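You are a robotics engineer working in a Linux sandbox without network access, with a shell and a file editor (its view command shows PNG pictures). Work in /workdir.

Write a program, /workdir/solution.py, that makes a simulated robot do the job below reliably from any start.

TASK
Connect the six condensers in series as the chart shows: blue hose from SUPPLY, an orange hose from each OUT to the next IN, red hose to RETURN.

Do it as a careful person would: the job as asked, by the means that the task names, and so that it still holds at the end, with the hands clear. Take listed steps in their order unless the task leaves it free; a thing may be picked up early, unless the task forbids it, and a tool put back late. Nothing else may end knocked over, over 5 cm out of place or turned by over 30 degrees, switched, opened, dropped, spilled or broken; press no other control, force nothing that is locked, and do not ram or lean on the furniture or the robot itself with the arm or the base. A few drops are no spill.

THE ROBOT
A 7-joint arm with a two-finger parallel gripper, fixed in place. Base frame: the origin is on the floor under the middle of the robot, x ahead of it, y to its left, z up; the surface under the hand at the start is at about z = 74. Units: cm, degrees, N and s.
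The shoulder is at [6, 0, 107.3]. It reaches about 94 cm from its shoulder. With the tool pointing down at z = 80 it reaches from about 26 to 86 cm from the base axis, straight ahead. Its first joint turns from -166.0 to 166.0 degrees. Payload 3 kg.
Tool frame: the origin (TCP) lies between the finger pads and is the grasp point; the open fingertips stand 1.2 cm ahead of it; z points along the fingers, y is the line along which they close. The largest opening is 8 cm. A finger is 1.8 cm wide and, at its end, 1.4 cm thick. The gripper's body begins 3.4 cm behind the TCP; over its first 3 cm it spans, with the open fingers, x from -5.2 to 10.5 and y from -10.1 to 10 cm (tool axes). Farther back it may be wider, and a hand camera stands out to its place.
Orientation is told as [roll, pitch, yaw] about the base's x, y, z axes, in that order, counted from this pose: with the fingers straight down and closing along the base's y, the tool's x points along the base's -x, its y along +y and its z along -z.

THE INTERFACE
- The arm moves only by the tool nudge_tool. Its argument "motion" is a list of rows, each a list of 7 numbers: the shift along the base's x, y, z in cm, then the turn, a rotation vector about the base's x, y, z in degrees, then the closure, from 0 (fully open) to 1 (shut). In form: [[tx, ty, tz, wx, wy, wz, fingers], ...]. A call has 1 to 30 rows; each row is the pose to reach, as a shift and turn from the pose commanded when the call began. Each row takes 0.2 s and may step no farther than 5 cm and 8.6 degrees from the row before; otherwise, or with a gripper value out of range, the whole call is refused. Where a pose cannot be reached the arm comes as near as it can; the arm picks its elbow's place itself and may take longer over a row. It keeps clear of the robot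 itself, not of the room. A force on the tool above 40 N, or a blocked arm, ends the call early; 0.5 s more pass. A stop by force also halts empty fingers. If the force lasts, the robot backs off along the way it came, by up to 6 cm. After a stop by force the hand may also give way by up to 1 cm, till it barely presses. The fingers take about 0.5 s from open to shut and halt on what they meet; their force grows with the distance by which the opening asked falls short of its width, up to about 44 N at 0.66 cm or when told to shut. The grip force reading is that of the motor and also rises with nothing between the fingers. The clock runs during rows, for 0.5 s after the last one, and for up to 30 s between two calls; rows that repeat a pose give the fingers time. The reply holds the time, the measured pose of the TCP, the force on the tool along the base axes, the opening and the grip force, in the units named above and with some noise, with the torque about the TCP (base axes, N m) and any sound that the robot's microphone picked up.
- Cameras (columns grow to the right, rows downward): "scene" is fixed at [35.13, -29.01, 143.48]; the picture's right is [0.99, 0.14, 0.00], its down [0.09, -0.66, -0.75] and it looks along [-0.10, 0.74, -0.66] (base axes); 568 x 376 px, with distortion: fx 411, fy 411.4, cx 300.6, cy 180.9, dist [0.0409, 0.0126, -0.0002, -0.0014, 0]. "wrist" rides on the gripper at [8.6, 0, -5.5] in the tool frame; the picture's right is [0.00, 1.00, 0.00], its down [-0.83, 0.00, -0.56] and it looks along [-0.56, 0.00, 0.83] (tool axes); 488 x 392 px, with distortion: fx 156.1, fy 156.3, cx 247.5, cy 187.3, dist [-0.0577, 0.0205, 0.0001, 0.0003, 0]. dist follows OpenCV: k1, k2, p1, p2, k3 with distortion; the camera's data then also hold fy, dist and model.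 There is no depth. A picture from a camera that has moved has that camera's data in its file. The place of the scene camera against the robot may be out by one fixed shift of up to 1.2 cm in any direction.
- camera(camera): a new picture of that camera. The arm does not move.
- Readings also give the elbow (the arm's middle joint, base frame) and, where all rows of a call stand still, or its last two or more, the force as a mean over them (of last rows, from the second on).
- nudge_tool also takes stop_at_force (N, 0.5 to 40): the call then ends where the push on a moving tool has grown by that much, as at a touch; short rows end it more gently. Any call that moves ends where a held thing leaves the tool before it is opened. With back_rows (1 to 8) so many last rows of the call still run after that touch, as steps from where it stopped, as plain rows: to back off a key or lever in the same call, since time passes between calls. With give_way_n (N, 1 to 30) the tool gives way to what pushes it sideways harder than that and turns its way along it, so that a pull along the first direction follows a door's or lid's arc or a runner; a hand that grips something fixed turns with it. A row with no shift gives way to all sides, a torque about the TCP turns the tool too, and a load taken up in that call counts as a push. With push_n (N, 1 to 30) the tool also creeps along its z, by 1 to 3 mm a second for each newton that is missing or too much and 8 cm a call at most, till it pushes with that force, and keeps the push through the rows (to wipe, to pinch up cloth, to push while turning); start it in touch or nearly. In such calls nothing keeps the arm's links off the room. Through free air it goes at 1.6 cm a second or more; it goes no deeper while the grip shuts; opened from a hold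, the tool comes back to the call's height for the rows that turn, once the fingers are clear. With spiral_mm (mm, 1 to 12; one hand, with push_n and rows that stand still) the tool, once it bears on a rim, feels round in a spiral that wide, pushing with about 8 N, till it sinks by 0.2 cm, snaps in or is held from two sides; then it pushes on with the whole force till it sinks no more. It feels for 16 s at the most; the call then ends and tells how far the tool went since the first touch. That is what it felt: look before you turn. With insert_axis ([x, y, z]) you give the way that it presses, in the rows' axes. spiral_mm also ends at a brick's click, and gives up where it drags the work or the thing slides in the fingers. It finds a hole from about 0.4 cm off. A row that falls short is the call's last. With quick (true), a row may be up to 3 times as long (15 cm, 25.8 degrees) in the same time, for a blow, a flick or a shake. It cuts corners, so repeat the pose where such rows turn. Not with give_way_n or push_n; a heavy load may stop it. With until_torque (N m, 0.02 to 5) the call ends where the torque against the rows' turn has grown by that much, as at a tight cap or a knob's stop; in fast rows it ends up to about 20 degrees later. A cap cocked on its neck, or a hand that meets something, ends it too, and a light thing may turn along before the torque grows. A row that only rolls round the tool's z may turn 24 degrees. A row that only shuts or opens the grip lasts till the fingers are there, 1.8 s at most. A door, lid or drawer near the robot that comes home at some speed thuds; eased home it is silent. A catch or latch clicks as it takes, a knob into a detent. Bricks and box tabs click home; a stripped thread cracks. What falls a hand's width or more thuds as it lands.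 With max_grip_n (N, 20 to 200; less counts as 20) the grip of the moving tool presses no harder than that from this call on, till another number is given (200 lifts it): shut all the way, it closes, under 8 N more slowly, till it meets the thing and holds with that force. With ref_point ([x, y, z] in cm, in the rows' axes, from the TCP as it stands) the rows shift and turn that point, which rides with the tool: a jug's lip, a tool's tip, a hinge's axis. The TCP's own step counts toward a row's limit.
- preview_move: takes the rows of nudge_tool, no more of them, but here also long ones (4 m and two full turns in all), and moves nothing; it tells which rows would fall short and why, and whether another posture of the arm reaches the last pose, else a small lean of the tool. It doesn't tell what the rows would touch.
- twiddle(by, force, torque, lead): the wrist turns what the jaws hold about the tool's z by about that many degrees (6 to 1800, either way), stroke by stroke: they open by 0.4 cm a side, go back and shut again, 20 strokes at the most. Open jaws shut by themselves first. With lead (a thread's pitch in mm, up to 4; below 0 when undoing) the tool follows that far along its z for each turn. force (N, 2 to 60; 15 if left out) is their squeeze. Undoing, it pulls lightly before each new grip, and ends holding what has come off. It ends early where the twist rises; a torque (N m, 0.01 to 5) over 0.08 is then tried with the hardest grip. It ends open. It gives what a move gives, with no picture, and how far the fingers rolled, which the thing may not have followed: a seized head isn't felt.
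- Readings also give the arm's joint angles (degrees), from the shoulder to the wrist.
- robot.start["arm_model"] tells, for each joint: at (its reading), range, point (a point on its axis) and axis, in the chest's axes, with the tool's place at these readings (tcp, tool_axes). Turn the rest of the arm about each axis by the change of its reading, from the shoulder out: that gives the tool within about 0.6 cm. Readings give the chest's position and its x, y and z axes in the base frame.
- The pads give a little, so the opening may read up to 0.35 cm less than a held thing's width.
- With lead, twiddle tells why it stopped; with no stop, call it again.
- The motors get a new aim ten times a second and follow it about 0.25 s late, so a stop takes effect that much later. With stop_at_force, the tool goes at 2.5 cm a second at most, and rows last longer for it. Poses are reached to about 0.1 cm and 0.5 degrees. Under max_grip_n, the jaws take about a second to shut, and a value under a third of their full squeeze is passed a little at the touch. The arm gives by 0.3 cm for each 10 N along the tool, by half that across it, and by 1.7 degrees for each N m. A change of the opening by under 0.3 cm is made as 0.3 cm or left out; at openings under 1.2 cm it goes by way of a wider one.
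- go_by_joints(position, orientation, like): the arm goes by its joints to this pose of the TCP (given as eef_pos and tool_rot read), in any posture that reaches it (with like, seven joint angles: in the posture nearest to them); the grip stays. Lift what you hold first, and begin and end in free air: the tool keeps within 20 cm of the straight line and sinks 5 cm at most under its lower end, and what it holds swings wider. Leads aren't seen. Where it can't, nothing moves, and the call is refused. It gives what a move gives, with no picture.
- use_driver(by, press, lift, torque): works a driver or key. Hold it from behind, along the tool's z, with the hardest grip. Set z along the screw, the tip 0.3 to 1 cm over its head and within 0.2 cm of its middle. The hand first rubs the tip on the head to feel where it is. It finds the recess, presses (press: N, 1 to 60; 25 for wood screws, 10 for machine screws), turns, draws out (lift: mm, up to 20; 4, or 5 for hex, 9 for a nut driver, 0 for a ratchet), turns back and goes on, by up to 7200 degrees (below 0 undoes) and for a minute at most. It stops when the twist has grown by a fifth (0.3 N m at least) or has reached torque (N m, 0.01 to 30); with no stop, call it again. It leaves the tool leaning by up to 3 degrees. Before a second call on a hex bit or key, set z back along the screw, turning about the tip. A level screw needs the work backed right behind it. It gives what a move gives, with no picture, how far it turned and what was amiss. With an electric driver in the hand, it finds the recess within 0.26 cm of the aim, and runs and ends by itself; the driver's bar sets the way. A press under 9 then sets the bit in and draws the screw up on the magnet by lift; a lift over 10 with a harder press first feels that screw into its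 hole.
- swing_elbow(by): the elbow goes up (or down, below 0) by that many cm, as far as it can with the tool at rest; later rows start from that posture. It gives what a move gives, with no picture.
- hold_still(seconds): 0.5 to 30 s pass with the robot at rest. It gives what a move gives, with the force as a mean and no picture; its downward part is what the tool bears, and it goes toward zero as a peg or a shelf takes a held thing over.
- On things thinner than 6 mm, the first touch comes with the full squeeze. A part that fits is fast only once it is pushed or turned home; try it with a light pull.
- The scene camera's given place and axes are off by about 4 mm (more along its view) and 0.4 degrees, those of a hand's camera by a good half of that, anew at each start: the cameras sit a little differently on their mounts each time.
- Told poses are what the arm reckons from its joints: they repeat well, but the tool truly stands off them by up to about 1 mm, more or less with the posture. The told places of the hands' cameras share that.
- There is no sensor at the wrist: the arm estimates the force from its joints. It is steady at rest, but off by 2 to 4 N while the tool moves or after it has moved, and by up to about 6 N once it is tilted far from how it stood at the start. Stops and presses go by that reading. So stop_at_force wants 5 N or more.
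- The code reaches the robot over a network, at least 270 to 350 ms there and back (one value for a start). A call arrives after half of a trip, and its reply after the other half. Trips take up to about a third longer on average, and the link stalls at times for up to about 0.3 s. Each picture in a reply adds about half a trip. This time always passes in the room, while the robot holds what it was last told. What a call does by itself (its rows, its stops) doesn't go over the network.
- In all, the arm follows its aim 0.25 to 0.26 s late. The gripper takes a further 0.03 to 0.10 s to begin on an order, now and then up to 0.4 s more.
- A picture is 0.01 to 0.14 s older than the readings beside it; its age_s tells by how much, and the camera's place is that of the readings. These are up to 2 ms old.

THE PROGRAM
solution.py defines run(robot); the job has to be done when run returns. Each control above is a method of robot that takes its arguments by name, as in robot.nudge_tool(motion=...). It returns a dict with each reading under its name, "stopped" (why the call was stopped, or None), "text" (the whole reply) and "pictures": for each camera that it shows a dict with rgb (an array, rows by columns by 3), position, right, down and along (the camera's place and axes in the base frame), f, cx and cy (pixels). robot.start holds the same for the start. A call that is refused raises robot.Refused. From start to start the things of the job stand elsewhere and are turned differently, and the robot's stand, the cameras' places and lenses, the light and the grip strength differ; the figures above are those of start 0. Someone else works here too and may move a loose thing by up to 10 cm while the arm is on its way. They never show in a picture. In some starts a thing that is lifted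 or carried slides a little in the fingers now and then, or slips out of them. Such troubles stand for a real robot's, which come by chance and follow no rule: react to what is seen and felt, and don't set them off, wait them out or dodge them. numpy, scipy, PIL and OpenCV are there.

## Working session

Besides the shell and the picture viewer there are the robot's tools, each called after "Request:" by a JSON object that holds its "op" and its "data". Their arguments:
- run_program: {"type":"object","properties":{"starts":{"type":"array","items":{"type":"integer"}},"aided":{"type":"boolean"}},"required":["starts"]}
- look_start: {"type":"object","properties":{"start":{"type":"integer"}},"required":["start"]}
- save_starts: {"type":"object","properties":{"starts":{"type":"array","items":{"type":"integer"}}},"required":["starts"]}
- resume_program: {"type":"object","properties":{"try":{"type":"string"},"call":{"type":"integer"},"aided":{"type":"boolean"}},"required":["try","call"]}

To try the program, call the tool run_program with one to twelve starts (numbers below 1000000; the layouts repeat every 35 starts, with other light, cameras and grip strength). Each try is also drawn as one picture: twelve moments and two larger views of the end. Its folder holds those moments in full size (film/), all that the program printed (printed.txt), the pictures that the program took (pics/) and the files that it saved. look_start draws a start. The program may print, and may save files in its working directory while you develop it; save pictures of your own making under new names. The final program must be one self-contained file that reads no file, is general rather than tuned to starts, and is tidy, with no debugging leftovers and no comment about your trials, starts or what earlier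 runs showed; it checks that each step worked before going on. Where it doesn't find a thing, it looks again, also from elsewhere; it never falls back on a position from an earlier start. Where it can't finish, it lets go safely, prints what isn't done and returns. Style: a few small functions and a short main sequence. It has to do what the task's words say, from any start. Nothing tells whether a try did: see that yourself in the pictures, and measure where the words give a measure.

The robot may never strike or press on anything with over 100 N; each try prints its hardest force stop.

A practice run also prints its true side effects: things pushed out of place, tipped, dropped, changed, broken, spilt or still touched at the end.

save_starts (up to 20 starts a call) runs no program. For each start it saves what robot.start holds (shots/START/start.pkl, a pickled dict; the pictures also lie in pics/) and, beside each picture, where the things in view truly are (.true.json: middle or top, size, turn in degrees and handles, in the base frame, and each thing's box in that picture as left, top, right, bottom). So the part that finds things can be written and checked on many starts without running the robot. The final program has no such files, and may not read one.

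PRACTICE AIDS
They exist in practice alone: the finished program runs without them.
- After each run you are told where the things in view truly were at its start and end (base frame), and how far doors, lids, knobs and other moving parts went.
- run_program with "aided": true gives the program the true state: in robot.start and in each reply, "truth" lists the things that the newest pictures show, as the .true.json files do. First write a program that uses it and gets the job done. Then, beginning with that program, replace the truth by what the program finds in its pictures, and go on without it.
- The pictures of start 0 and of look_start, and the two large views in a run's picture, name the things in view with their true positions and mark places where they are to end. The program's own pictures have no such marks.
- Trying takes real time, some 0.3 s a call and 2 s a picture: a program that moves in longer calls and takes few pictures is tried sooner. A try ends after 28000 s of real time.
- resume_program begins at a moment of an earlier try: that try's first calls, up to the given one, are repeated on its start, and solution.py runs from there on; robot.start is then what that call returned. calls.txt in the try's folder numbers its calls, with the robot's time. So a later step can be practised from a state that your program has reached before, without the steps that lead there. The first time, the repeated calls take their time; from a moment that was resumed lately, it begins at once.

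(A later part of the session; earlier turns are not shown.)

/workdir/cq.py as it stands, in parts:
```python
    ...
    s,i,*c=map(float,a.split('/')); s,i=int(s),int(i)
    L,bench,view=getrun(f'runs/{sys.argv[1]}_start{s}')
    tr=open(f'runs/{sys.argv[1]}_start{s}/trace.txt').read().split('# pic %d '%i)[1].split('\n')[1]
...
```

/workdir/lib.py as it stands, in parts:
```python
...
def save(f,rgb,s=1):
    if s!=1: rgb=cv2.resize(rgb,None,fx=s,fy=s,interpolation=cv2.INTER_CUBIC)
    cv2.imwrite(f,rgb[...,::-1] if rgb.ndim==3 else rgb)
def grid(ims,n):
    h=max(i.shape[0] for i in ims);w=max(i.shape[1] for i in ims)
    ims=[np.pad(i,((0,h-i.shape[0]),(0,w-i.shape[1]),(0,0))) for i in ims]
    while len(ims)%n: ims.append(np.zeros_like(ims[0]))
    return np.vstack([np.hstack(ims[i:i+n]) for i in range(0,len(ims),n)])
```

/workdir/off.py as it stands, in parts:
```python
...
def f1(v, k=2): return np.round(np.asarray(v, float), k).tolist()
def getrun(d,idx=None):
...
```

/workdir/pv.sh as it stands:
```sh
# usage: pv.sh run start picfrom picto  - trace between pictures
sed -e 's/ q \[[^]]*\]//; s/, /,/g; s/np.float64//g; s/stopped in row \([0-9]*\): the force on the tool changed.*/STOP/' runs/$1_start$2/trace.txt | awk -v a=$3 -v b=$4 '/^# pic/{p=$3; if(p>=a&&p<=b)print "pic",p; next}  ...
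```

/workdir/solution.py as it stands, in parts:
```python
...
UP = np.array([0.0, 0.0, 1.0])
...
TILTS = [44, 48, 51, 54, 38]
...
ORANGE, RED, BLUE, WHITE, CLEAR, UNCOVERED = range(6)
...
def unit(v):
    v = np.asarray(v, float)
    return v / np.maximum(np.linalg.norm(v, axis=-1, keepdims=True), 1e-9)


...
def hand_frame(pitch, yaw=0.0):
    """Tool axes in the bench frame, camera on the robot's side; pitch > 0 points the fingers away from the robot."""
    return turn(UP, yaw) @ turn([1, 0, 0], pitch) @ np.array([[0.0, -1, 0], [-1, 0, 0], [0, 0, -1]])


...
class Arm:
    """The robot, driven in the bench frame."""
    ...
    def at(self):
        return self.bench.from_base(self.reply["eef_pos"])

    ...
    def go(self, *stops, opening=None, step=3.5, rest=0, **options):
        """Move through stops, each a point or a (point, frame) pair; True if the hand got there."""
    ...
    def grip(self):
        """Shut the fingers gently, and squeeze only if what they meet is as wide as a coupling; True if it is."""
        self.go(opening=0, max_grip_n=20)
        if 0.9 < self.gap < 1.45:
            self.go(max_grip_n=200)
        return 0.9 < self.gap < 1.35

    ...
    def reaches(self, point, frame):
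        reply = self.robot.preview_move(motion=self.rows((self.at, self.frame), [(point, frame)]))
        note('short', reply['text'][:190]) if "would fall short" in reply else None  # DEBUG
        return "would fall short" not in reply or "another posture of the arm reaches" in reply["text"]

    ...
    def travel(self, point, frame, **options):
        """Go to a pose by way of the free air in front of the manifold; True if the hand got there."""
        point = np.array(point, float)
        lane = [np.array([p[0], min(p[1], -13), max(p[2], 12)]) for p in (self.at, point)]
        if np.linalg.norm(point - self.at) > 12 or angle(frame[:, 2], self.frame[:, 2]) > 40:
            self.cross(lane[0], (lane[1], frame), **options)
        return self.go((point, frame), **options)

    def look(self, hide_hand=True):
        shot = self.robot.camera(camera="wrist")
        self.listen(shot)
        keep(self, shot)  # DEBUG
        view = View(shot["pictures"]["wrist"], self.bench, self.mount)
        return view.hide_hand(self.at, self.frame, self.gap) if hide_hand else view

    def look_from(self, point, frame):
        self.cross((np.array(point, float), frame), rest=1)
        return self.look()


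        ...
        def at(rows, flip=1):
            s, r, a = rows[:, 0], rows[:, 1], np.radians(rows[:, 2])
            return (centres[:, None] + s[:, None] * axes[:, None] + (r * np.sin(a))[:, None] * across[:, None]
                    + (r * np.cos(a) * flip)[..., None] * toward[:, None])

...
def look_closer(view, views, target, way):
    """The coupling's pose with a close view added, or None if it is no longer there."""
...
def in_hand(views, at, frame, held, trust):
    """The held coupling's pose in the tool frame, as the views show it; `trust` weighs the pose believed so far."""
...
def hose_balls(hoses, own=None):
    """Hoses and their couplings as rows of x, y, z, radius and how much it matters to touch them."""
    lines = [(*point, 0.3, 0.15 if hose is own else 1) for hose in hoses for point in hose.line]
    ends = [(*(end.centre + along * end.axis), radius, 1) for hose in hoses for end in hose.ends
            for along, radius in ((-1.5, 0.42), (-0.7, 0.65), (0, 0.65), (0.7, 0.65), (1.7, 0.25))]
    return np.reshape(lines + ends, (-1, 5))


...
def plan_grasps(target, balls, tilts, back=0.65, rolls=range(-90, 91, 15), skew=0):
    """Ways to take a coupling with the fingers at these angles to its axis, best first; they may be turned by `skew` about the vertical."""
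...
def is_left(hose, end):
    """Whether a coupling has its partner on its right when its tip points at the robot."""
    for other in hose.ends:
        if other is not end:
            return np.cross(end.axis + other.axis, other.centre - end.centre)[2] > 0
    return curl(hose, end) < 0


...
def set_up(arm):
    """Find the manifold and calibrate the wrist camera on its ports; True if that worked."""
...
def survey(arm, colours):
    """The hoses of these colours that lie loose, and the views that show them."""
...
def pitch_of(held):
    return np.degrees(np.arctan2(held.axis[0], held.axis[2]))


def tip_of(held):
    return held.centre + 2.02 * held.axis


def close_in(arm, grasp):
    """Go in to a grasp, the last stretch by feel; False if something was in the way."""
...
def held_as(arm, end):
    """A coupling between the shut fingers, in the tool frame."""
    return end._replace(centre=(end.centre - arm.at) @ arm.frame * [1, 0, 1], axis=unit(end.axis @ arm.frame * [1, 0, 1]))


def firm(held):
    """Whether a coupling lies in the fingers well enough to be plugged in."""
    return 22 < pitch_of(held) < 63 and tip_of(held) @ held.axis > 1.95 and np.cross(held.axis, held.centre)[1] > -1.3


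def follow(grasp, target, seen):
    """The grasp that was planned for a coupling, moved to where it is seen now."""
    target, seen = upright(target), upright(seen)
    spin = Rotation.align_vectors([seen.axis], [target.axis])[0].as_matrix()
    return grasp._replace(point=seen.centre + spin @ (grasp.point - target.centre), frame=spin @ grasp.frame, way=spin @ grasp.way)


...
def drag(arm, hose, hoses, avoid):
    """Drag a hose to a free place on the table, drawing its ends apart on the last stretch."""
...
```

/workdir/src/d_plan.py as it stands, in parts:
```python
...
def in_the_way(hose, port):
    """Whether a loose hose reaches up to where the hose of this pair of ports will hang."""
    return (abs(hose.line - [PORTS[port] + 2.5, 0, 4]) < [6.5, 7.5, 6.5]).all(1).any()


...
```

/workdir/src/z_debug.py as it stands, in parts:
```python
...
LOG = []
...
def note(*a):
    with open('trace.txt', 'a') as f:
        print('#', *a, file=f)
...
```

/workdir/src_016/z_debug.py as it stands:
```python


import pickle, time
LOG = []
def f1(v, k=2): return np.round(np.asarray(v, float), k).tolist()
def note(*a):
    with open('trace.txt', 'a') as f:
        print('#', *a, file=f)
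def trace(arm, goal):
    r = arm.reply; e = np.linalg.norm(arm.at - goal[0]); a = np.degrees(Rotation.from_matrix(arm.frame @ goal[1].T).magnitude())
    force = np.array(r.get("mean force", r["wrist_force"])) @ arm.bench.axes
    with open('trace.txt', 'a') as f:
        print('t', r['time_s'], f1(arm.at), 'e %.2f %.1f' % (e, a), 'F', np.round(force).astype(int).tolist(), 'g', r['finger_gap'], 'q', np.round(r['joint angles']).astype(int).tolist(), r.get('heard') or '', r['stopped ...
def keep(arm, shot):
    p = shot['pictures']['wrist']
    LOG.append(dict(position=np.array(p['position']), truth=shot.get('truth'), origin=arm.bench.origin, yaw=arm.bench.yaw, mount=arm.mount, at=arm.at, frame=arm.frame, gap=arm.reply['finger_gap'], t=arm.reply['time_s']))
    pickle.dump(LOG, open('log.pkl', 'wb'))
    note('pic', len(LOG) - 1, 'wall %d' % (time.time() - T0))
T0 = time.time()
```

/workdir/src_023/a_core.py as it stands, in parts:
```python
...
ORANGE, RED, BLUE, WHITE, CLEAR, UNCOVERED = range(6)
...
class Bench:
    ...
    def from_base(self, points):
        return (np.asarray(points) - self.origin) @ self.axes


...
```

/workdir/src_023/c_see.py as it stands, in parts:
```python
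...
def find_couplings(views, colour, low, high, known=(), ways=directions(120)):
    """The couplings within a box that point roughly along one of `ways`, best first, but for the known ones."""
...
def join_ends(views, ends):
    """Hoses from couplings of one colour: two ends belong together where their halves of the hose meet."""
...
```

View /workdir/v/a.png

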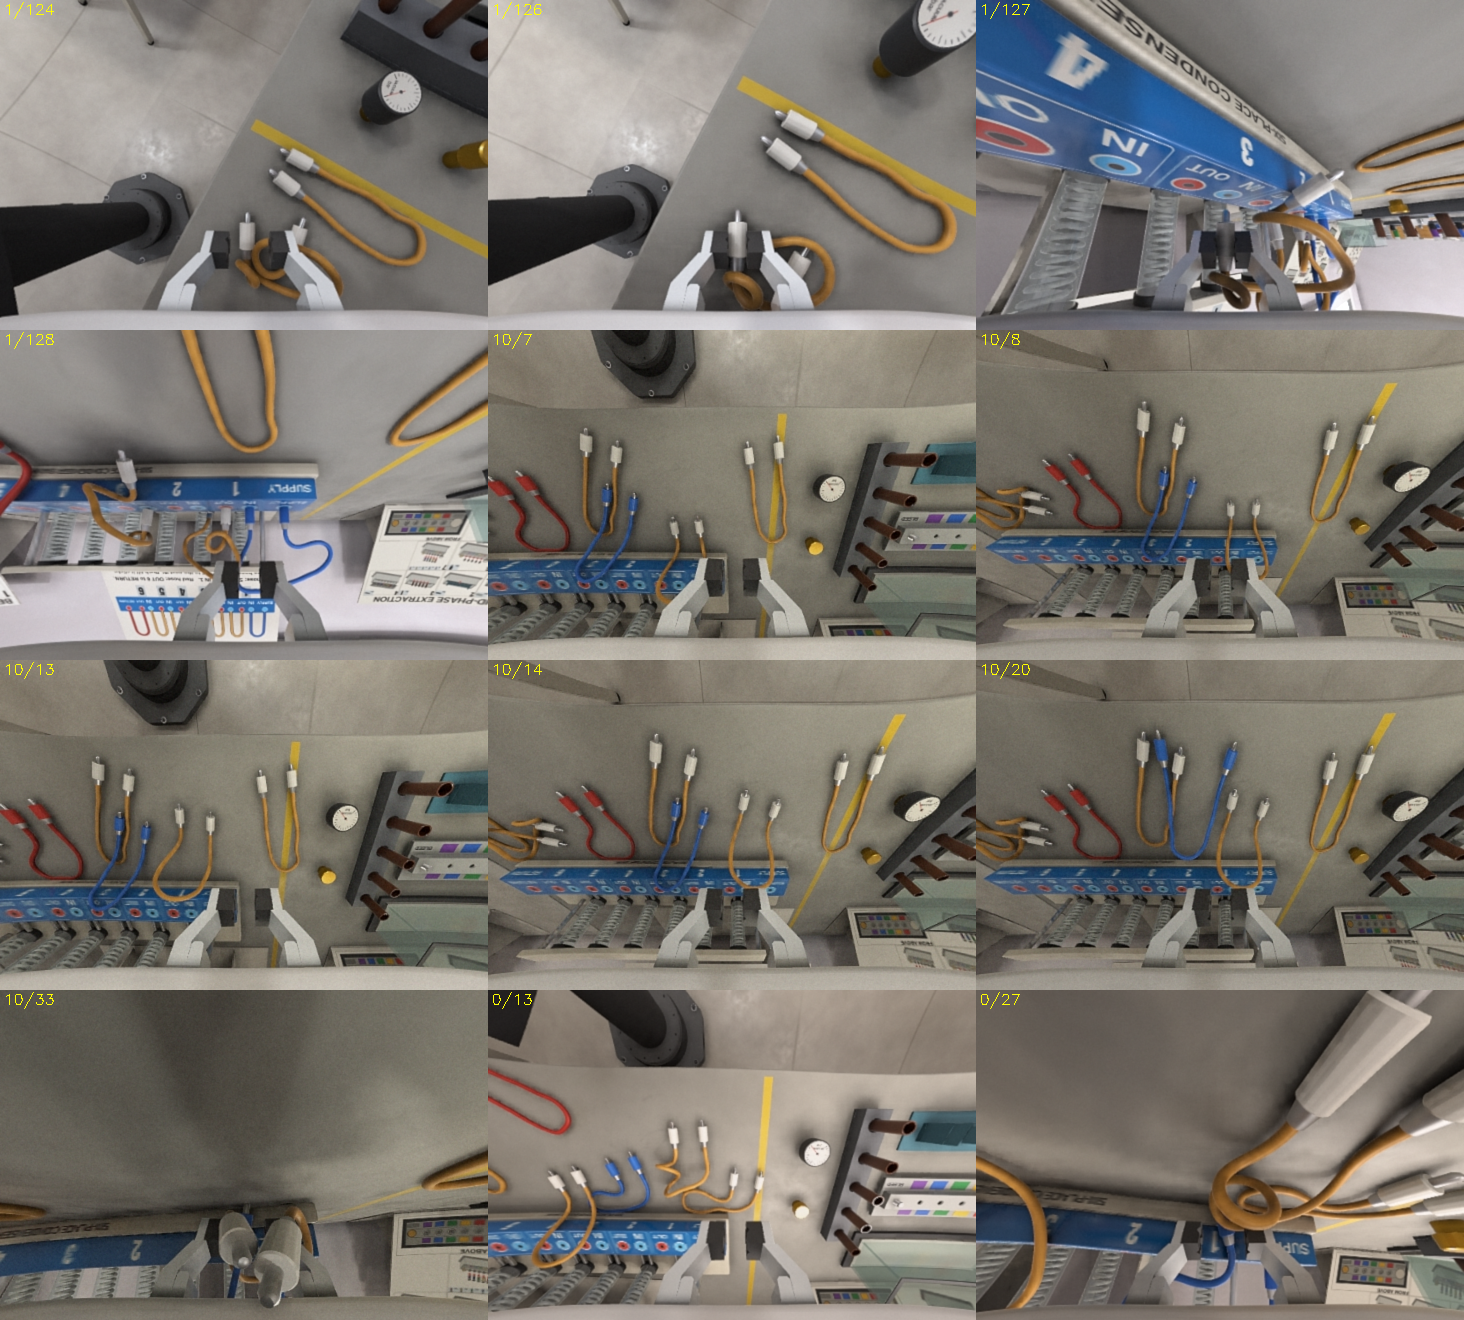

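```bash
cd /workdir && W=260 SKIP='^# found' sh pv.sh 023 10 12 12 | head -40;  W=260 SKIP='^# found\|^t ' sh pv.sh 023 10 18 18; cat > t22.py <<'E'
from off import *
L,bench,view=getrun('runs/023_start10')
V=[view(k) for k in range(13,19)]
ends=find_couplings(V,ORANGE,[-4,-33,-4.7],[12,-3,-1])
for h in join_ends(V,ends): print([f1(e.centre,1) for e in h.ends],in_the_way(h,0),f1(h.line[::3],1))
E
python t22.py
```

```text
pic 12
# pair [-7.3,-20.8,-4.1] [-11.7,-21.5,-4.2] -0.15
# pair [49.8,-22.0,-4.2] [54.1,-20.9,-4.2] -0.22
# pair [5.5,-9.1,-4.1] [1.0,-9.3,-4.1] -0.38
# pair [40.8,-8.9,-4.1] [39.0,-12.2,-3.9] -0.51
# pair [16.6,-22.9,-4.2] [12.5,-21.3,-4.2] -0.63
# pair [28.2,-17.0,-4.2] [32.5,-16.2,-4.2] -0.09
# pair [15.9,-15.1,-4.2] [11.8,-13.5,-4.1] -0.1
# choices [(12.94,False,[16.0,-15.0,-4.0])]
# free place [0.35,-1.73,0.53,-7.35,0.0]
# drag 0.12 [5.47,-9.15,-4.08] 0.69 [6.0,-16.51,-3.48] 2.6
t 104.1 [54.97,-16.97,12.99] e 0.02 0.1 F [1,-2,0] g 2.6 0  
t 106.0 [38.45,-15.59,12.65] e 0.07 0.6 F [0,-2,0] g 2.6 0  
t 107.8 [21.96,-14.42,12.28] e 0.11 0.2 F [3,-2,0] g 2.6 0  
t 109.7 [5.59,-12.93,12.02] e 0.14 0.1 F [1,-1,1] g 2.6 0  
t 111.2 [5.46,-9.21,4.43] e 0.11 0.1 F [1,1,0] g 2.6 0  
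t 113.3 [5.44,-9.15,-1.61] e 0.08 0.1 F [1,-1,0] g 2.6 0  
t 114.7 [5.42,-9.15,-2.83] e 0.07 0.0 F [2,-1,0] g 2.6 0  
t 118.2 [5.43,-9.16,-3.67] e 0.31 0.0 F [1,-1,0] g 2.6 0  STOP
# touch 0.19
t 119.4 [5.51,-9.15,-3.58] e 0.09 0.0 F [1,-2,0] g 2.6 0  
t 121.7 [5.51,-9.15,-3.58] e 0.00 0.0 F [1,-2,0] g 1.2 16  
t 125.2 [5.92,-16.54,-2.86] e 0.09 0.4 F [0,-1,0] g 1.2 17  
t 126.4 [6.0,-16.48,-3.52] e 0.05 0.1 F [0,-1,-1] g 1.2 18  
t 128.1 [6.01,-16.47,-3.51] e 0.01 0.1 F [0,-1,-1] g 2.2 0  
t 130.3 [6.0,-16.49,4.46] e 0.04 0.0 F [0,0,-1] g 2.2 0  
t 131.8 [6.03,-16.46,11.94] e 0.07 0.0 F [3,-2,-1] g 1.28 0  
t 133.4 [-4.93,-13.88,13.07] e 0.16 0.4 F [1,-2,0] g 1.28 0  
t 134.5 [-5.12,-14.08,12.94] e 0.15 0.2 F [2,-3,-1] g 1.28 0  
t 135.8 [-4.95,-14.02,13.01] e 0.06 0.5 F [2,-3,1] g 1.28 0  
pic 18
# pair [-7.3,-20.8,-4.1] [-11.7,-21.5,-4.1] -0.17
# pair [5.4,-16.3,-4.0] [0.7,-15.0,-3.9] -0.18
# pair [49.8,-22.0,-4.2] [54.0,-20.9,-4.2] -0.21
# pair [40.8,-8.9,-4.0] [39.0,-12.2,-3.9] -0.6
# pair [16.6,-22.9,-4.1] [12.5,-21.3,-4.1] -0.63
# pair [28.1,-17.0,-4.2] [32.5,-16.2,-4.2] -0.09
# pair [15.9,-15.1,-4.1] [11.8,-13.5,-4.1] -0.1
# choices [(13.1,False,[16.0,-15.0,-4.0])]
# free place [1.98,5.71,-5.8,-8.48,0.0]
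# drag 0.6 [11.8,-13.52,-4.13] 0.67 [6.0,-22.0,-3.53] 2.0
# touch 0.15
[[5.4, -16.3, -4.0], [0.7, -15.0, -3.9]] False [[5.7, -14.4, -4.4], [6.4, -12.2, -4.4], [7.1, -10.7, -2.8], [7.4, -10.2, -0.6], [7.4, -9.5, 1.6], [6.9, -8.7, 3.7], [5.2, -8.1, 5.1], [3.3, -7.6, 5.1], [1.7, -7.7, 3.6], [1.0, -7.9, 1.3], [0.9, -8.4, -0.9], [1.0, -8.9, -3.2], [1.4, -10.9, -4.3], [0.9, -13.2, -4.2]]
```

```bash
cd /workdir && cat > exp4.py <<'E'

def extent(h):
    return np.linalg.norm(h.line - np.mean([e.centre for e in h.ends], 0), axis=1).max()

def _run(robot):
    arm = Arm(robot)
    set_up(arm)
    tried = []
    for k in range(3):
        hoses, views = survey(arm, {ORANGE, BLUE, RED})
        hose = min([h for h in hoses if h.colour == ORANGE and len(h.ends) == 2], key=extent)
        end = min(hose.ends, key=lambda e: is_left(hose, e))
        others = hose_balls([h for h in hoses if h is not hose])
        g = plan_grasps(end, others, TILTS, rolls=[0])[:1]
        note('EV coil', f1(extent(hose)), f1(end.centre), f1(end.axis), g and f1(g[0].cost))
        if g and g[0].cost < 0.6 and end.centre[1] < -15.5 and arm.reaches(g[0].point, g[0].frame) or k == 2:
            break
        drag(arm, hose, hoses, tried)
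        tried.append(end.centre)
    home = end
    for name, skew, back, tilt, slant in (('base', 0, .65, 48, 0), ('s25', 25, .5, 48, 0), ('arc', 0, .65, 48, .35), ('s35', 35, .65, 48, 0), ('s-25', -25, .5, 48, 0),
                                          ('s15t54', 15, .4, 54, 0), ('thread', 0, .65, 48, 1.0), ('s25b', 25, .65, 44, 0)):
        u, n, _ = home.centre
        arm.travel([u - 7, n + 2, 12], hand_frame(-5), opening=1.3)
        views = [arm.look_from([u + du, n + dn, 12], hand_frame(-5)) for du, dn in ((-7, 2), (0, 6), (8, 2))]
        ends = find_couplings(views, ORANGE, home.centre - [4, 4, 0.8], home.centre + [4, 5, 1.5])
        if not ends:
            note('EV none')
            continue
        end = min(ends, key=lambda e: np.linalg.norm(e.centre - home.centre))
        grasps = [g for g in plan_grasps(end, np.zeros((0, 5)), [tilt], back, [0], skew) if g.opening > 2.5]
        if not grasps or not arm.reaches(grasps[0].point, grasps[0].frame):
            note('EV infeasible', name)
            continue
        grasp = grasps[0]
        arm.travel(grasp.point - 7 * grasp.way, grasp.frame, opening=grasp.opening)
        fwd = unit(grasp.frame[:, 2] * [1, 1, 0]) * slant
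        arm.go((grasp.point - 5 * (grasp.way + fwd), grasp.frame), step=1.5, rest=1)
        seen = look_closer(arm.look(), views, end, grasp.way) or end
        grasp = follow(grasp, end, seen)
        if slant:
            arm.go((grasp.point - 0.5 * (grasp.way + fwd), grasp.frame), step=0.6, stop_at_force=12)
            arm.go(grasp.point - 0.2 * grasp.way, step=0.3, stop_at_force=8)
            if not arm.go(grasp.point + 0.5 * grasp.way, step=0.1, stop_at_force=6):
                arm.go(arm.at - 0.1 * grasp.way, rest=1)
        else:
            close_in(arm, grasp)
        arm.look()
        ok = arm.grip()
        held = held_as(arm, seen)
        got = in_hand([arm.look(hide_hand=False)], arm.at, arm.frame, held, 0.03)
        note('EV RES', name, ok, arm.gap, 'slid %.2f' % ((got.centre - held.centre) @ held.axis), 'out %.2f' % (tip_of(got) @ got.axis), f1(got.centre), f1(pitch_of(got)), firm(got), len(LOG) - 1)
        if ok:
            spin = Rotation.align_vectors([home.axis * [1, 1, 0]], [arm.frame @ got.axis * [1, 1, 0]])[0].as_matrix()
            frame = spin @ arm.frame
            goal = home.centre - frame @ got.centre
            goal[2] = arm.at[2]
            arm.go(arm.at + 2 * UP, (goal + 2 * UP, frame), goal + 0.1 * UP, step=0.8)
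        arm.go(opening=2.4, rest=2)
        arm.go(arm.at - 4 * arm.frame[:, 2] if slant > .5 else arm.at + 2 * UP, arm.at + 9 * UP, step=1.5)
    arm.travel([24, -16, 16], hand_frame(10))
E
sed -i 's/^T0, CAP, HARD = .*/T0, CAP, HARD = time.time(), 1500, 0.7/' src/z_debug.py; sh mk.sh; cat exp4.py >> solution.py; python -c "import solution"
```

```text
(no output)
```

Request:
{"op": "run_program", "data": {"starts": [20,22,12,18,55,57], "aided": true}}

```text
start 20: the program ran to its end; ended at 396 s after 220 calls; force stops 0; side effects: none; picture: runs/024_start20/film.png
truly, at the start (base frame, cm): blue hose middle [40.3, 38.3, 74.4]; hose coupling middle [32.8, 33.4, 74.6], turned -34.0 degrees; hose coupling middle [36.4, 30.9, 74.6], turned -34.0 degrees; orange hose middle [26.1, 56.3, 74.4]; hose coupling middle [20.8, 48.8, 74.6], turned -21.0 degrees; hose coupling middle [24.9, 47.2, 74.6], turned -21.0 degrees; orange hose middle [35.5, 46.9, 76.2]; hose coupling middle [30.7, 46.5, 74.7], turned -55.0 degrees; hose coupling middle [33.2, 42.9, 74.7], turned -55.0 degrees; orange hose middle [61.6, 21.1, 74.4]; hose coupling middle [54.9, 20.3, 74.6], turned -52.0 degrees; hose coupling middle [57.5, 16.8, 74.6], turned -53.0 degrees; orange hose middle [47.2, 30.8, 74.4]; hose coupling middle [39.7, 26.7, 74.6], turned -52.0 degrees; hose coupling middle [42.4, 23.2, 74.6], turned -52.0 degrees; orange hose middle [67.9, 13.0, 74.4]
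truly, at the end (base frame, cm): blue hose middle [40.3, 38.3, 74.4]; hose coupling middle [32.8, 33.4, 74.6], turned -34.0 degrees; hose coupling middle [36.4, 30.9, 74.6], turned -34.0 degrees; orange hose middle [26.1, 56.4, 74.4]; hose coupling middle [20.8, 48.8, 74.7], turned -21.0 degrees; hose coupling middle [24.5, 47.4, 74.6], turned -26.0 degrees; orange hose middle [29.5, 45.0, 75.7]; hose coupling middle [24.2, 45.1, 74.6], turned -53.0 degrees; hose coupling middle [28.2, 39.7, 74.7], turned -50.0 degrees; orange hose middle [61.6, 21.1, 74.4]; hose coupling middle [54.9, 20.3, 74.6], turned -52.0 degrees; hose coupling middle [57.5, 16.8, 74.6], turned -53.0 degrees; orange hose middle [47.2, 30.8, 74.4]; hose coupling middle [39.7, 26.7, 74.6], turned -52.0 degrees; hose coupling middle [42.4, 23.2, 74.6], turned -52.0 degrees; orange hose middle [67.9, 13.0, 74.4]

start 22: the program ran to its end; ended at 350 s after 203 calls; force stops 0; side effects: none; picture: runs/024_start22/film.png
truly, at the start (base frame, cm): blue hose middle [55.9, 33.1, 74.4]; hose coupling middle [46.7, 34.1, 74.6], turned -82.0 degrees; hose coupling middle [47.3, 29.7, 74.6], turned -82.0 degrees; orange hose middle [53.7, 54.5, 74.4]; hose coupling middle [44.9, 57.3, 74.6], turned -94.0 degrees; hose coupling middle [44.6, 52.9, 74.6], turned -94.0 degrees; orange hose middle [64.0, 35.9, 77.4]; hose coupling middle [56.2, 37.5, 74.6], turned -91.0 degrees; hose coupling middle [56.1, 33.1, 74.6], turned -91.0 degrees; orange hose middle [57.4, 4.9, 76.0]; hose coupling middle [54.3, 7.7, 74.6], turned -106.0 degrees; hose coupling middle [53.1, 3.5, 74.6], turned -106.0 degrees; orange hose middle [62.1, 23.5, 74.4]; hose coupling middle [55.0, 25.3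, 74.6], turned -93.0 degrees; hose coupling middle [54.7, 20.9, 74.6], turned -94.0 degrees; orange hose middle [63.8, 0.7, 74.8]
truly, at the end (base frame, cm): blue hose middle [55.9, 33.1, 74.4]; hose coupling middle [46.7, 34.1, 74.6], turned -82.0 degrees; hose coupling middle [47.3, 29.7, 74.6], turned -82.0 degrees; orange hose middle [53.7, 54.5, 74.4]; hose coupling middle [44.9, 57.3, 74.6], turned -94.0 degrees; hose coupling middle [44.6, 52.9, 74.6], turned -94.0 degrees; orange hose middle [64.0, 35.9, 77.4]; hose coupling middle [56.2, 37.5, 74.6], turned -91.0 degrees; hose coupling middle [56.1, 33.1, 74.6], turned -91.0 degrees; orange hose middle [58.3, 4.8, 75.7]; hose coupling middle [56.2, 9.0, 74.7], turned -121.0 degrees; hose coupling middle [53.7, 3.2, 74.7], turned -109.0 degrees; orange hose middle [62.1, 23.5, 74.4]; hose coupling middle [55.0, 25.3, 74.6], turned -93.0 degrees; hose coupling middle [54.7, 20.9, 74.6], turned -94.0 degrees; orange hose middle [63.8, 0.7, 74.8]

start 12: the program ran to its end; ended at 371 s after 205 calls; force stops 0; side effects: none; picture: runs/024_start12/film.png
truly, at the start (base frame, cm): blue hose middle [48.7, 39.9, 74.6]; hose coupling middle [44.0, 34.6, 74.6], turned -23.0 degrees; hose coupling middle [47.8, 32.8, 74.6], turned -25.0 degrees; orange hose middle [36.3, 45.0, 74.4]; hose coupling middle [27.0, 44.9, 74.6], turned -75.0 degrees; hose coupling middle [28.2, 40.5, 74.6], turned -75.0 degrees; orange hose middle [42.7, 45.3, 76.6]; hose coupling middle [34.2, 43.4, 74.6], turned -59.0 degrees; hose coupling middle [36.6, 39.5, 74.6], turned -59.0 degrees; orange hose middle [67.2, 18.9, 74.4]; hose coupling middle [59.5, 17.6, 74.6], turned -65.0 degrees; hose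 coupling middle [61.2, 13.7, 74.6], turned -66.0 degrees; orange hose middle [52.1, 31.6, 74.4]; hose coupling middle [43.7, 27.2, 74.6], turned -32.0 degrees; hose coupling middle [47.4, 24.9, 74.6], turned -32.0 degrees; orange hose middle [73.8, 11.5, 74.7]
truly, at the end (base frame, cm): blue hose middle [48.7, 39.9, 74.6]; hose coupling middle [44.0, 34.6, 74.6], turned -23.0 degrees; hose coupling middle [47.8, 32.8, 74.6], turned -25.0 degrees; orange hose middle [36.3, 45.0, 74.4]; hose coupling middle [27.0, 44.9, 74.6], turned -75.0 degrees; hose coupling middle [28.2, 40.5, 74.6], turned -75.0 degrees; orange hose middle [42.7, 45.3, 76.6]; hose coupling middle [34.2, 43.4, 74.6], turned -59.0 degrees; hose coupling middle [36.6, 39.5, 74.6], turned -59.0 degrees; orange hose middle [67.2, 18.7, 74.4]; hose coupling middle [59.6, 17.1, 74.7], turned -63.0 degrees; hose coupling middle [61.2, 13.6, 74.6], turned -66.0 degrees; orange hose middle [52.1, 31.6, 74.4]; hose coupling middle [43.7, 27.2, 74.6], turned -32.0 degrees; hose coupling middle [47.4, 24.9, 74.6], turned -32.0 degrees; orange hose middle [74.1, 10.7, 74.8]

start 18: the program ran to its end; ended at 449 s after 251 calls; force stops 0; side effects: none; picture: runs/024_start18/film.png
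truly, at the start (base frame, cm): blue hose middle [40.4, 45.8, 74.4]; hose coupling middle [33.0, 41.7, 74.6], turned -32.0 degrees; hose coupling middle [36.7, 39.3, 74.6], turned -32.0 degrees; orange hose middle [33.9, 54.2, 77.1]; hose coupling middle [25.4, 56.0, 74.6], turned -80.0 degrees; hose coupling middle [26.1, 51.7, 74.7], turned -78.0 degrees; orange hose middle [28.5, 47.8, 74.4]; hose coupling middle [20.1, 44.0, 74.6], turned -52.0 degrees; hose coupling middle [22.8, 40.5, 74.6], turned -52.0 degrees; orange hose middle [59.8, 27.3, 75.0]; hose coupling middle [52.2, 23.5, 74.6], turned -48.0 degrees; hose coupling middle [55.1, 20.2, 74.6], turned -48.0 degrees; orange hose middle [47.2, 39.0, 75.2]; hose coupling middle [43.0, 37.6, 74.6], turned -54.0 degrees; hose coupling middle [45.6, 34.0, 74.6], turned -55.0 degrees; orange hose middle [60.6, 14.4, 74.4]
truly, at the end (base frame, cm): blue hose middle [40.4, 45.8, 74.4]; hose coupling middle [33.0, 41.7, 74.6], turned -32.0 degrees; hose coupling middle [36.7, 39.3, 74.6], turned -32.0 degrees; orange hose middle [33.9, 54.2, 77.1]; hose coupling middle [25.4, 56.0, 74.6], turned -80.0 degrees; hose coupling middle [26.1, 51.7, 74.7], turned -78.0 degrees; orange hose middle [28.5, 47.8, 74.4]; hose coupling middle [20.1, 44.0, 74.6], turned -52.0 degrees; hose coupling middle [22.8, 40.5, 74.6], turned -52.0 degrees; orange hose middle [59.8, 27.3, 75.0]; hose coupling middle [52.2, 23.5, 74.6], turned -48.0 degrees; hose coupling middle [55.1, 20.2, 74.6], turned -48.0 degrees; orange hose middle [43.4, 37.5, 75.1]; hose coupling middle [39.2, 36.0, 74.7], turned -51.0 degrees; hose coupling middle [43.1, 31.9, 74.7], turned -40.0 degrees; orange hose middle [60.6, 14.4, 74.4]

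start 55: the program ran to its end; ended at 375 s after 200 calls; force stops 0; side effects: none; picture: runs/024_start55/film.png
truly, at the start (base frame, cm): blue hose middle [40.3, 38.3, 74.4]; hose coupling middle [32.8, 33.4, 74.6], turned -34.0 degrees; hose coupling middle [36.4, 30.9, 74.6], turned -34.0 degrees; orange hose middle [26.1, 56.3, 74.4]; hose coupling middle [20.8, 48.8, 74.6], turned -21.0 degrees; hose coupling middle [24.9, 47.2, 74.6], turned -21.0 degrees; orange hose middle [35.5, 46.9, 76.2]; hose coupling middle [30.7, 46.5, 74.7], turned -55.0 degrees; hose coupling middle [33.2, 42.9, 74.7], turned -55.0 degrees; orange hose middle [61.6, 21.1, 74.4]; hose coupling middle [54.9, 20.3, 74.6], turned -52.0 degrees; hose coupling middle [57.5, 16.8, 74.6], turned -53.0 degrees; orange hose middle [47.2, 30.8, 74.4]; hose coupling middle [39.7, 26.7, 74.6], turned -52.0 degrees; hose coupling middle [42.4, 23.2, 74.6], turned -52.0 degrees; orange hose middle [67.9, 13.0, 74.4]
truly, at the end (base frame, cm): blue hose middle [40.3, 37.9, 74.4]; hose coupling middle [33.8, 31.9, 74.6], turned -27.0 degrees; hose coupling middle [36.4, 30.9, 74.7], turned -35.0 degrees; orange hose middle [26.1, 56.3, 74.4]; hose coupling middle [20.8, 48.8, 74.6], turned -21.0 degrees; hose coupling middle [24.9, 47.2, 74.6], turned -21.0 degrees; orange hose middle [33.5, 39.6, 75.9]; hose coupling middle [28.5, 39.4, 74.7], turned -54.0 degrees; hose coupling middle [33.7, 34.5, 74.7], turned -28.0 degrees; orange hose middle [61.6, 21.1, 74.4]; hose coupling middle [54.9, 20.3, 74.6], turned -52.0 degrees; hose coupling middle [57.5, 16.8, 74.6], turned -53.0 degrees; orange hose middle [47.2, 30.8, 74.4]; hose coupling middle [39.7, 26.7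, 74.6], turned -52.0 degrees; hose coupling middle [42.4, 23.2, 74.6], turned -52.0 degrees; orange hose middle [67.9, 13.0, 74.4]

start 57: the program ran to its end; ended at 377 s after 215 calls; force stops 0; side effects: none; picture: runs/024_start57/film.png
truly, at the start (base frame, cm): blue hose middle [55.9, 33.1, 74.4]; hose coupling middle [46.7, 34.1, 74.6], turned -82.0 degrees; hose coupling middle [47.3, 29.7, 74.6], turned -82.0 degrees; orange hose middle [53.7, 54.5, 74.4]; hose coupling middle [44.9, 57.3, 74.6], turned -94.0 degrees; hose coupling middle [44.6, 52.9, 74.6], turned -94.0 degrees; orange hose middle [64.0, 35.9, 77.4]; hose coupling middle [56.2, 37.5, 74.6], turned -91.0 degrees; hose coupling middle [56.1, 33.1, 74.6], turned -91.0 degrees; orange hose middle [57.4, 4.9, 76.0]; hose coupling middle [54.3, 7.7, 74.6], turned -106.0 degrees; hose coupling middle [53.1, 3.5, 74.6], turned -106.0 degrees; orange hose middle [62.1, 23.5, 74.4]; hose coupling middle [55.0, 25.3, 74.6], turned -93.0 degrees; hose coupling middle [54.7, 20.9, 74.6], turned -94.0 degrees; orange hose middle [63.8, 0.7, 74.8]
truly, at the end (base frame, cm): blue hose middle [55.9, 33.1, 74.4]; hose coupling middle [46.7, 34.1, 74.6], turned -82.0 degrees; hose coupling middle [47.3, 29.7, 74.6], turned -82.0 degrees; orange hose middle [53.7, 54.5, 74.4]; hose coupling middle [44.9, 57.3, 74.6], turned -94.0 degrees; hose coupling middle [44.6, 52.9, 74.6], turned -94.0 degrees; orange hose middle [64.0, 35.9, 77.4]; hose coupling middle [56.2, 37.5, 74.6], turned -91.0 degrees; hose coupling middle [56.1, 33.1, 74.6], turned -91.0 degrees; orange hose middle [58.0, 4.5, 76.1]; hose coupling middle [56.6, 8.0, 74.7], turned -132.0 degrees; hose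 coupling middle [53.5, 3.5, 74.7], turned -111.0 degrees; orange hose middle [62.1, 23.5, 74.4]; hose coupling middle [55.0, 25.3, 74.6], turned -93.0 degrees; hose coupling middle [54.7, 20.9, 74.6], turned -94.0 degrees; orange hose middle [63.7, 0.6, 74.8]
```

```bash
cd /workdir; for s in 20 55 22 57 12 18; do echo == $s; grep "EV" runs/024_start$s/trace.txt | grep -v "EV J"; done
```

```text
== 20
# EV coil 6.61 [6.55, -10.97, -4.04] [-0.18, -0.98, 0.08] []
# EV coil 6.32 [5.96, -16.06, -4.03] [-0.05, -1.0, 0.07] 0.4
# EV infeasible base
# EV RES s25 True 1.25 slid -0.11 out 2.20 [-0.22, 0.04, 0.94] 66.32 False 27
# EV RES arc True 1.16 slid 0.23 out 2.95 [0.35, -0.13, 0.9] 38.67 True 33
# EV RES s35 False 2.21 slid -0.69 out 2.31 [-0.58, 0.04, 0.59] 24.54 True 39
# EV RES s-25 True 1.16 slid -0.55 out 1.95 [-1.54, -0.12, 1.71] 49.68 False 45
# EV RES s15t54 True 1.19 slid -0.82 out 1.57 [-0.88, -0.15, 0.41] 52.36 False 51
# EV RES thread False 0.43 slid 1.34 out 4.19 [0.54, -0.16, 2.6] 47.08 False 57
# EV infeasible s25b
== 55
# EV coil 6.22 [6.58, -11.01, -4.04] [-0.18, -0.98, 0.09] []
# EV coil 6.22 [5.35, -15.62, -4.08] [-0.19, -0.98, 0.06] 0.34
# EV infeasible base
# EV infeasible s25
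# EV infeasible arc
# EV infeasible s35
# EV RES s-25 False 0.0 slid -0.41 out 2.15 [-0.18, -0.06, 0.38] 46.21 True 36
# EV RES s15t54 True 1.13 slid -1.00 out 1.42 [-1.29, 0.16, 0.8] 54.96 False 42
# EV RES thread False 0.55 slid 0.78 out 3.75 [0.41, 0.06, 2.07] 46.38 True 48
# EV RES s25b True 1.13 slid -0.48 out 2.23 [-1.05, 0.21, 1.26] 42.51 False 54
== 22
# EV coil 6.27 [42.24, -16.72, -4.1] [-0.27, -0.96, 0.02] 0.22
# EV RES base False 1.62 slid -0.24 out 2.42 [-0.23, -0.3, 0.81] 46.19 True 18
# EV RES s25 True 1.18 slid -1.09 out 1.46 [-1.07, -0.17, 0.33] 47.53 False 24
# EV RES arc True 1.15 slid 0.14 out 2.82 [-0.33, -0.17, 1.54] 47.65 False 30
# EV RES s35 True 1.12 slid 0.36 out 3.06 [0.11, -0.04, 1.41] 47.3 True 36
# EV infeasible s-25
# EV RES s15t54 True 1.18 slid -0.75 out 1.68 [-0.75, -0.18, 0.45] 54.2 False 45
# EV RES thread False 0.81 slid 1.01 out 3.68 [0.84, -0.15, 1.61] 51.5 True 51
# EV RES s25b True 1.18 slid -0.95 out 1.63 [-1.29, -0.01, 0.86] 48.54 False 57
== 57
# EV coil 6.0 [42.2, -16.75, -4.11] [-0.27, -0.96, -0.0] 0.22
# EV RES base False 1.65 slid -0.25 out 2.40 [-0.34, -0.2, 0.92] 46.88 True 18
# EV RES s25 True 1.18 slid -1.19 out 1.41 [-1.05, 0.0, 0.25] 47.83 False 24
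# EV RES arc False 0.51 slid 0.24 out 3.16 [-0.44, -0.13, 2.27] 49.4 False 30
# EV RES s35 True 1.18 slid -1.13 out 1.25 [-1.08, -0.08, 0.51] 65.19 False 36
# EV RES s-25 True 1.14 slid 0.04 out 2.53 [-0.55, -0.11, 1.41] 49.13 False 42
# EV RES s15t54 True 1.15 slid -1.18 out 1.23 [-1.23, -0.03, 0.33] 53.57 False 48
# EV RES thread False 0.7 slid 1.04 out 3.72 [0.62, -0.01, 1.81] 46.23 True 54
# EV RES s25b True 1.18 slid -1.13 out 1.60 [-0.97, -0.03, 0.37] 44.8 False 60
== 12
# EV coil 12.26 [37.76, -15.81, -4.14] [-0.33, -0.94, 0.02] 0.28
# EV RES base True 1.16 slid 0.01 out 2.72 [-0.11, 0.06, 1.13] 46.02 True 18
# EV RES s25 True 1.16 slid 0.16 out 2.70 [-0.11, 0.12, 1.13] 47.58 True 24
# EV RES arc True 1.16 slid -0.03 out 2.71 [-0.11, 0.07, 1.17] 48.66 True 30
# EV RES s35 True 1.18 slid 0.62 out 3.34 [0.29, 0.23, 1.56] 44.32 True 36
# EV RES s-25 True 1.16 slid 0.23 out 2.80 [-0.04, -0.03, 1.18] 46.63 True 42
# EV RES s15t54 True 1.16 slid -0.04 out 2.38 [-0.21, 0.1, 0.88] 53.3 True 48
# EV RES thread True 1.18 slid -0.02 out 2.63 [-0.11, 0.06, 1.05] 48.93 True 54
# EV infeasible s25b
== 18
# EV coil 6.52 [27.53, -13.22, -4.11] [-0.21, -0.98, 0.01] []
# EV coil 7.04 [27.18, -16.61, -4.09] [0.03, -1.0, 0.02] 0.27
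# EV RES base True 1.2 slid -0.04 out 2.68 [-0.09, -0.19, 1.06] 47.02 True 24
# EV RES s25 True 1.2 slid 0.14 out 2.68 [-0.13, -0.13, 1.1] 46.83 True 30
# EV RES arc True 1.2 slid -0.03 out 2.60 [-0.14, -0.22, 1.03] 48.37 True 36
# EV RES s35 True 1.19 slid 0.47 out 3.13 [0.18, -0.09, 1.47] 48.76 True 42
# EV RES s-25 True 1.17 slid 0.36 out 2.89 [0.04, -0.21, 1.26] 47.86 True 48
# EV RES s15t54 True 1.19 slid -0.01 out 2.36 [-0.2, -0.2, 0.9] 55.9 True 54
# EV RES thread False 0.51 slid 1.26 out 4.38 [0.63, -0.34, 2.5] 37.68 True 60
# EV RES s25b True 1.2 slid -0.15 out 2.48 [-0.34, -0.13, 1.0] 45.55 True 66
```

```bash
cd /workdir && cat > sz.py <<'E'
from off import *
ims=[]
for a in sys.argv[2:]:
    s,i=a.split('/')
    L,bench,view=getrun(f'runs/{sys.argv[1]}_start{s}')
    i=int(i); im=view(i).picture['rgb'][190:330,165:345]; im=cv2.resize(im,None,fx=1.6,fy=1.6,interpolation=cv2.INTER_CUBIC); cv2.putText(im,a,(3,14),0,.5,(255,255,0),1); ims.append(im)
    T=sorted([(bench.from_base(t['centre'])-L[i]['at'])@L[i]['frame'] for t in L[i]['truth'] or [] if t['name']=='hose coupling'],key=np.linalg.norm)
    if T: cv2.putText(im,str(f1(T[0],1)),(70,14),0,.5,(255,255,0),1)
save('v/a.png',grid(ims,5))
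E
python sz.py 024 20/31 20/32 20/33 20/26 20/27  22/28 22/29 22/30 22/17 22/18 57/28 57/29 57/30 57/41 57/42 22/49 22/50 22/51 22/35 22/36 20/55 20/56 20/57 18/59 18/60; grep -A9 "pic 28 " runs/024_start22/trace.txt | cut -c1-100;  grep -A9 "pic 28 " runs/024_start57/trace.txt | cut -c1-100
```

```text
# pic 28 wall 341
# close [42.43, -16.16, -4.12] [-0.28, -0.96, 0.02] -> [42.44, -16.14, -4.13] [-0.29, -0.96, -0.02] 
t 179.3 [42.73, -15.36, -2.7] e 0.07 0.2 F [-1, 2, 3] g 2.58 0 q [49, 67, -59, 101, 55, 96, -19]  
t 180.6 [42.69, -15.43, -2.85] e 0.22 0.1 F [1, 4, 8] g 2.58 0 q [49, 67, -59, 102, 55, 96, -19]  
t 182.1 [42.67, -15.44, -2.84] e 0.89 0.0 F [1, 4, 5] g 2.58 0 q [49, 67, -58, 102, 55, 95, -19]  st
t 183.3 [42.63, -15.51, -2.82] e 0.11 0.1 F [1, 3, 3] g 2.58 0 q [49, 67, -58, 102, 55, 96, -19]  
# pic 29 wall 358
t 185.4 [42.6, -15.54, -2.78] e 0.06 0.4 F [0, 3, 2] g 1.18 18 q [50, 66, -59, 102, 55, 95, -19]  
t 186.5 [42.61, -15.54, -2.77] e 0.01 0.1 F [0, 3, 2] g 1.15 38 q [50, 66, -59, 102, 55, 95, -19]  
# pic 30 wall 368
# pic 28 wall 389
# close [42.21, -16.54, -4.1] [-0.38, -0.93, 0.0] -> [42.22, -16.54, -4.08] [-0.39, -0.92, -0.02] [4
t 186.3 [42.46, -15.8, -2.69] e 0.07 0.1 F [1, 1, 2] g 2.58 0 q [52, 69, -62, 104, 61, 98, -17]  
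t 187.6 [42.43, -15.95, -2.96] e 0.03 0.2 F [1, 1, 2] g 2.58 0 q [52, 69, -62, 104, 61, 98, -17]  
t 190.0 [42.46, -15.91, -3.31] e 0.36 0.1 F [1, 1, 2] g 2.58 0 q [51, 69, -61, 104, 61, 97, -17]  st
t 191.2 [42.47, -15.91, -3.2] e 0.01 0.0 F [0, 0, 2] g 2.58 0 q [52, 69, -61, 104, 61, 97, -17]  
# pic 29 wall 409
t 194.1 [42.34, -15.68, -2.43] e 0.81 0.6 F [-3, 0, 15] g 0.91 20 q [51, 68, -62, 103, 61, 98, -17] 
t 195.7 [42.54, -15.69, -2.21] e 0.30 0.6 F [-1, -1, 29] g 0.51 40 q [52, 68, -62, 104, 60, 98, -16]
# pic 30 wall 424
```

View /workdir/v/a.png

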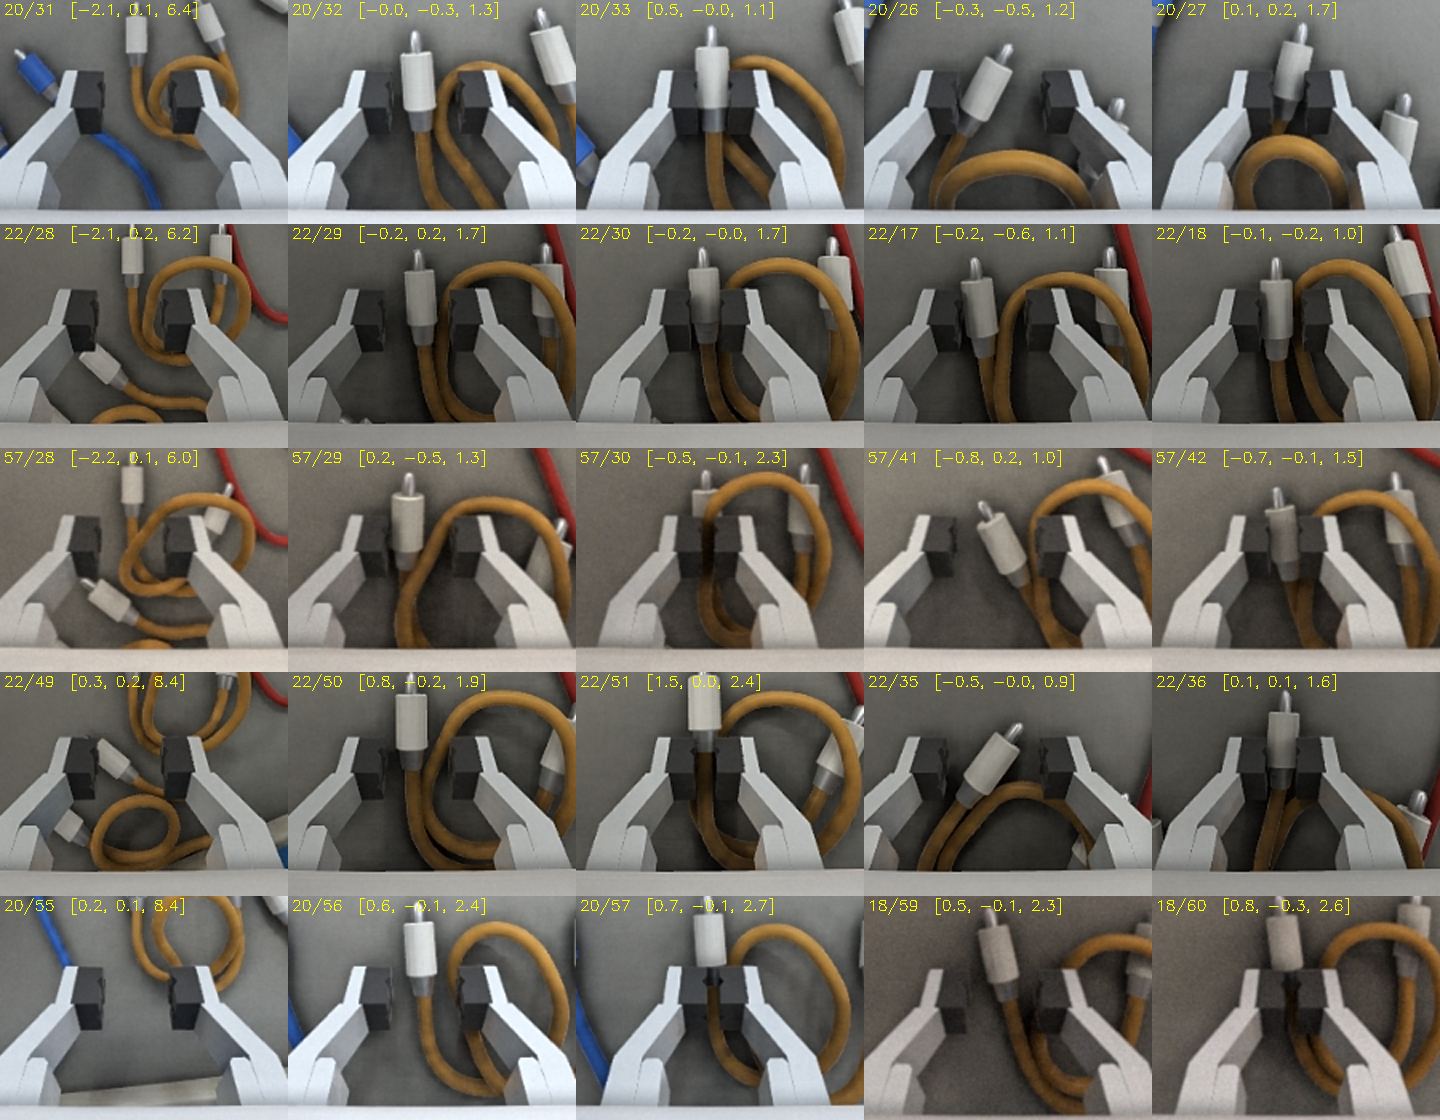

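```bash
cd /workdir && python sz.py 024 57/34 57/35 57/36 22/34 22/35  22/22 22/23 22/24 57/23 57/24 22/56 22/57 57/59 57/60 20/25 20/37 20/38 20/39 55/53 55/54 18/41 18/42 12/35 12/36 20/26; grep -A9 "pic 34 " runs/024_start57/trace.txt | cut -c1-130;  grep -A9 "pic 34 " runs/024_start22/trace.txt | cut -c1-130
```

```text
# pic 34 wall 462
# close [43.81, -18.43, -4.11] [0.11, -0.99, 0.02] -> [43.78, -18.36, -4.04] [0.11, -0.99, -0.02] [43.77, -18.29, -3.87] 0.84
t 220.3 [43.32, -18.05, -1.28] e 0.10 0.3 F [-1, 2, 4] g 3.7 0 q [74, 70, -64, 116, 39, 74, -58]  
t 221.8 [43.37, -17.85, -2.54] e 0.08 0.1 F [-1, 1, 4] g 3.7 0 q [72, 71, -63, 115, 40, 73, -58]  
t 224.4 [43.32, -17.89, -3.25] e 0.39 0.0 F [-1, 2, 5] g 3.7 0 q [72, 71, -62, 114, 40, 72, -58]  stopped in row 9: the force on t
# touch 0.12
t 225.6 [43.34, -17.89, -3.15] e 0.02 0.0 F [-1, 1, 4] g 3.7 0 q [72, 71, -62, 114, 40, 73, -58]  
# pic 35 wall 479
t 228.1 [43.37, -17.87, -3.06] e 0.10 0.2 F [-1, 0, 6] g 1.31 17 q [72, 71, -62, 115, 40, 73, -58]  
t 229.6 [43.39, -17.85, -3.03] e 0.04 0.1 F [-1, 1, 8] g 1.18 40 q [72, 71, -62, 115, 40, 73, -58]  
# pic 34 wall 411
# close [42.34, -16.72, -4.05] [-0.22, -0.97, 0.05] -> [42.29, -16.68, -4.13] [-0.23, -0.97, 0.04] [42.28, -16.63, -3.9] 0.85
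t 213.6 [42.0, -16.05, -1.42] e 0.08 0.3 F [-1, 2, 4] g 3.75 0 q [60, 68, -60, 102, 37, 88, -41]  
t 215.0 [41.95, -16.03, -2.65] e 0.05 0.1 F [-1, 2, 4] g 3.75 0 q [59, 69, -58, 101, 38, 87, -41]  
t 218.1 [42.02, -16.0, -3.33] e 0.43 0.2 F [-2, 1, 4] g 3.75 0 q [59, 70, -58, 101, 38, 87, -41]  stopped in row 11: the force on 
# touch 0.07
t 219.3 [42.02, -16.0, -3.23] e 0.00 0.1 F [-2, 1, 3] g 3.75 0 q [59, 69, -58, 101, 38, 87, -41]  
# pic 35 wall 430
t 221.8 [41.99, -16.02, -3.22] e 0.04 0.5 F [-1, 2, 4] g 1.29 16 q [59, 69, -58, 102, 38, 86, -41]  
t 223.4 [42.06, -16.02, -3.2] e 0.07 0.2 F [0, 2, 6] g 1.12 38 q [59, 69, -58, 102, 38, 86, -41]  
```

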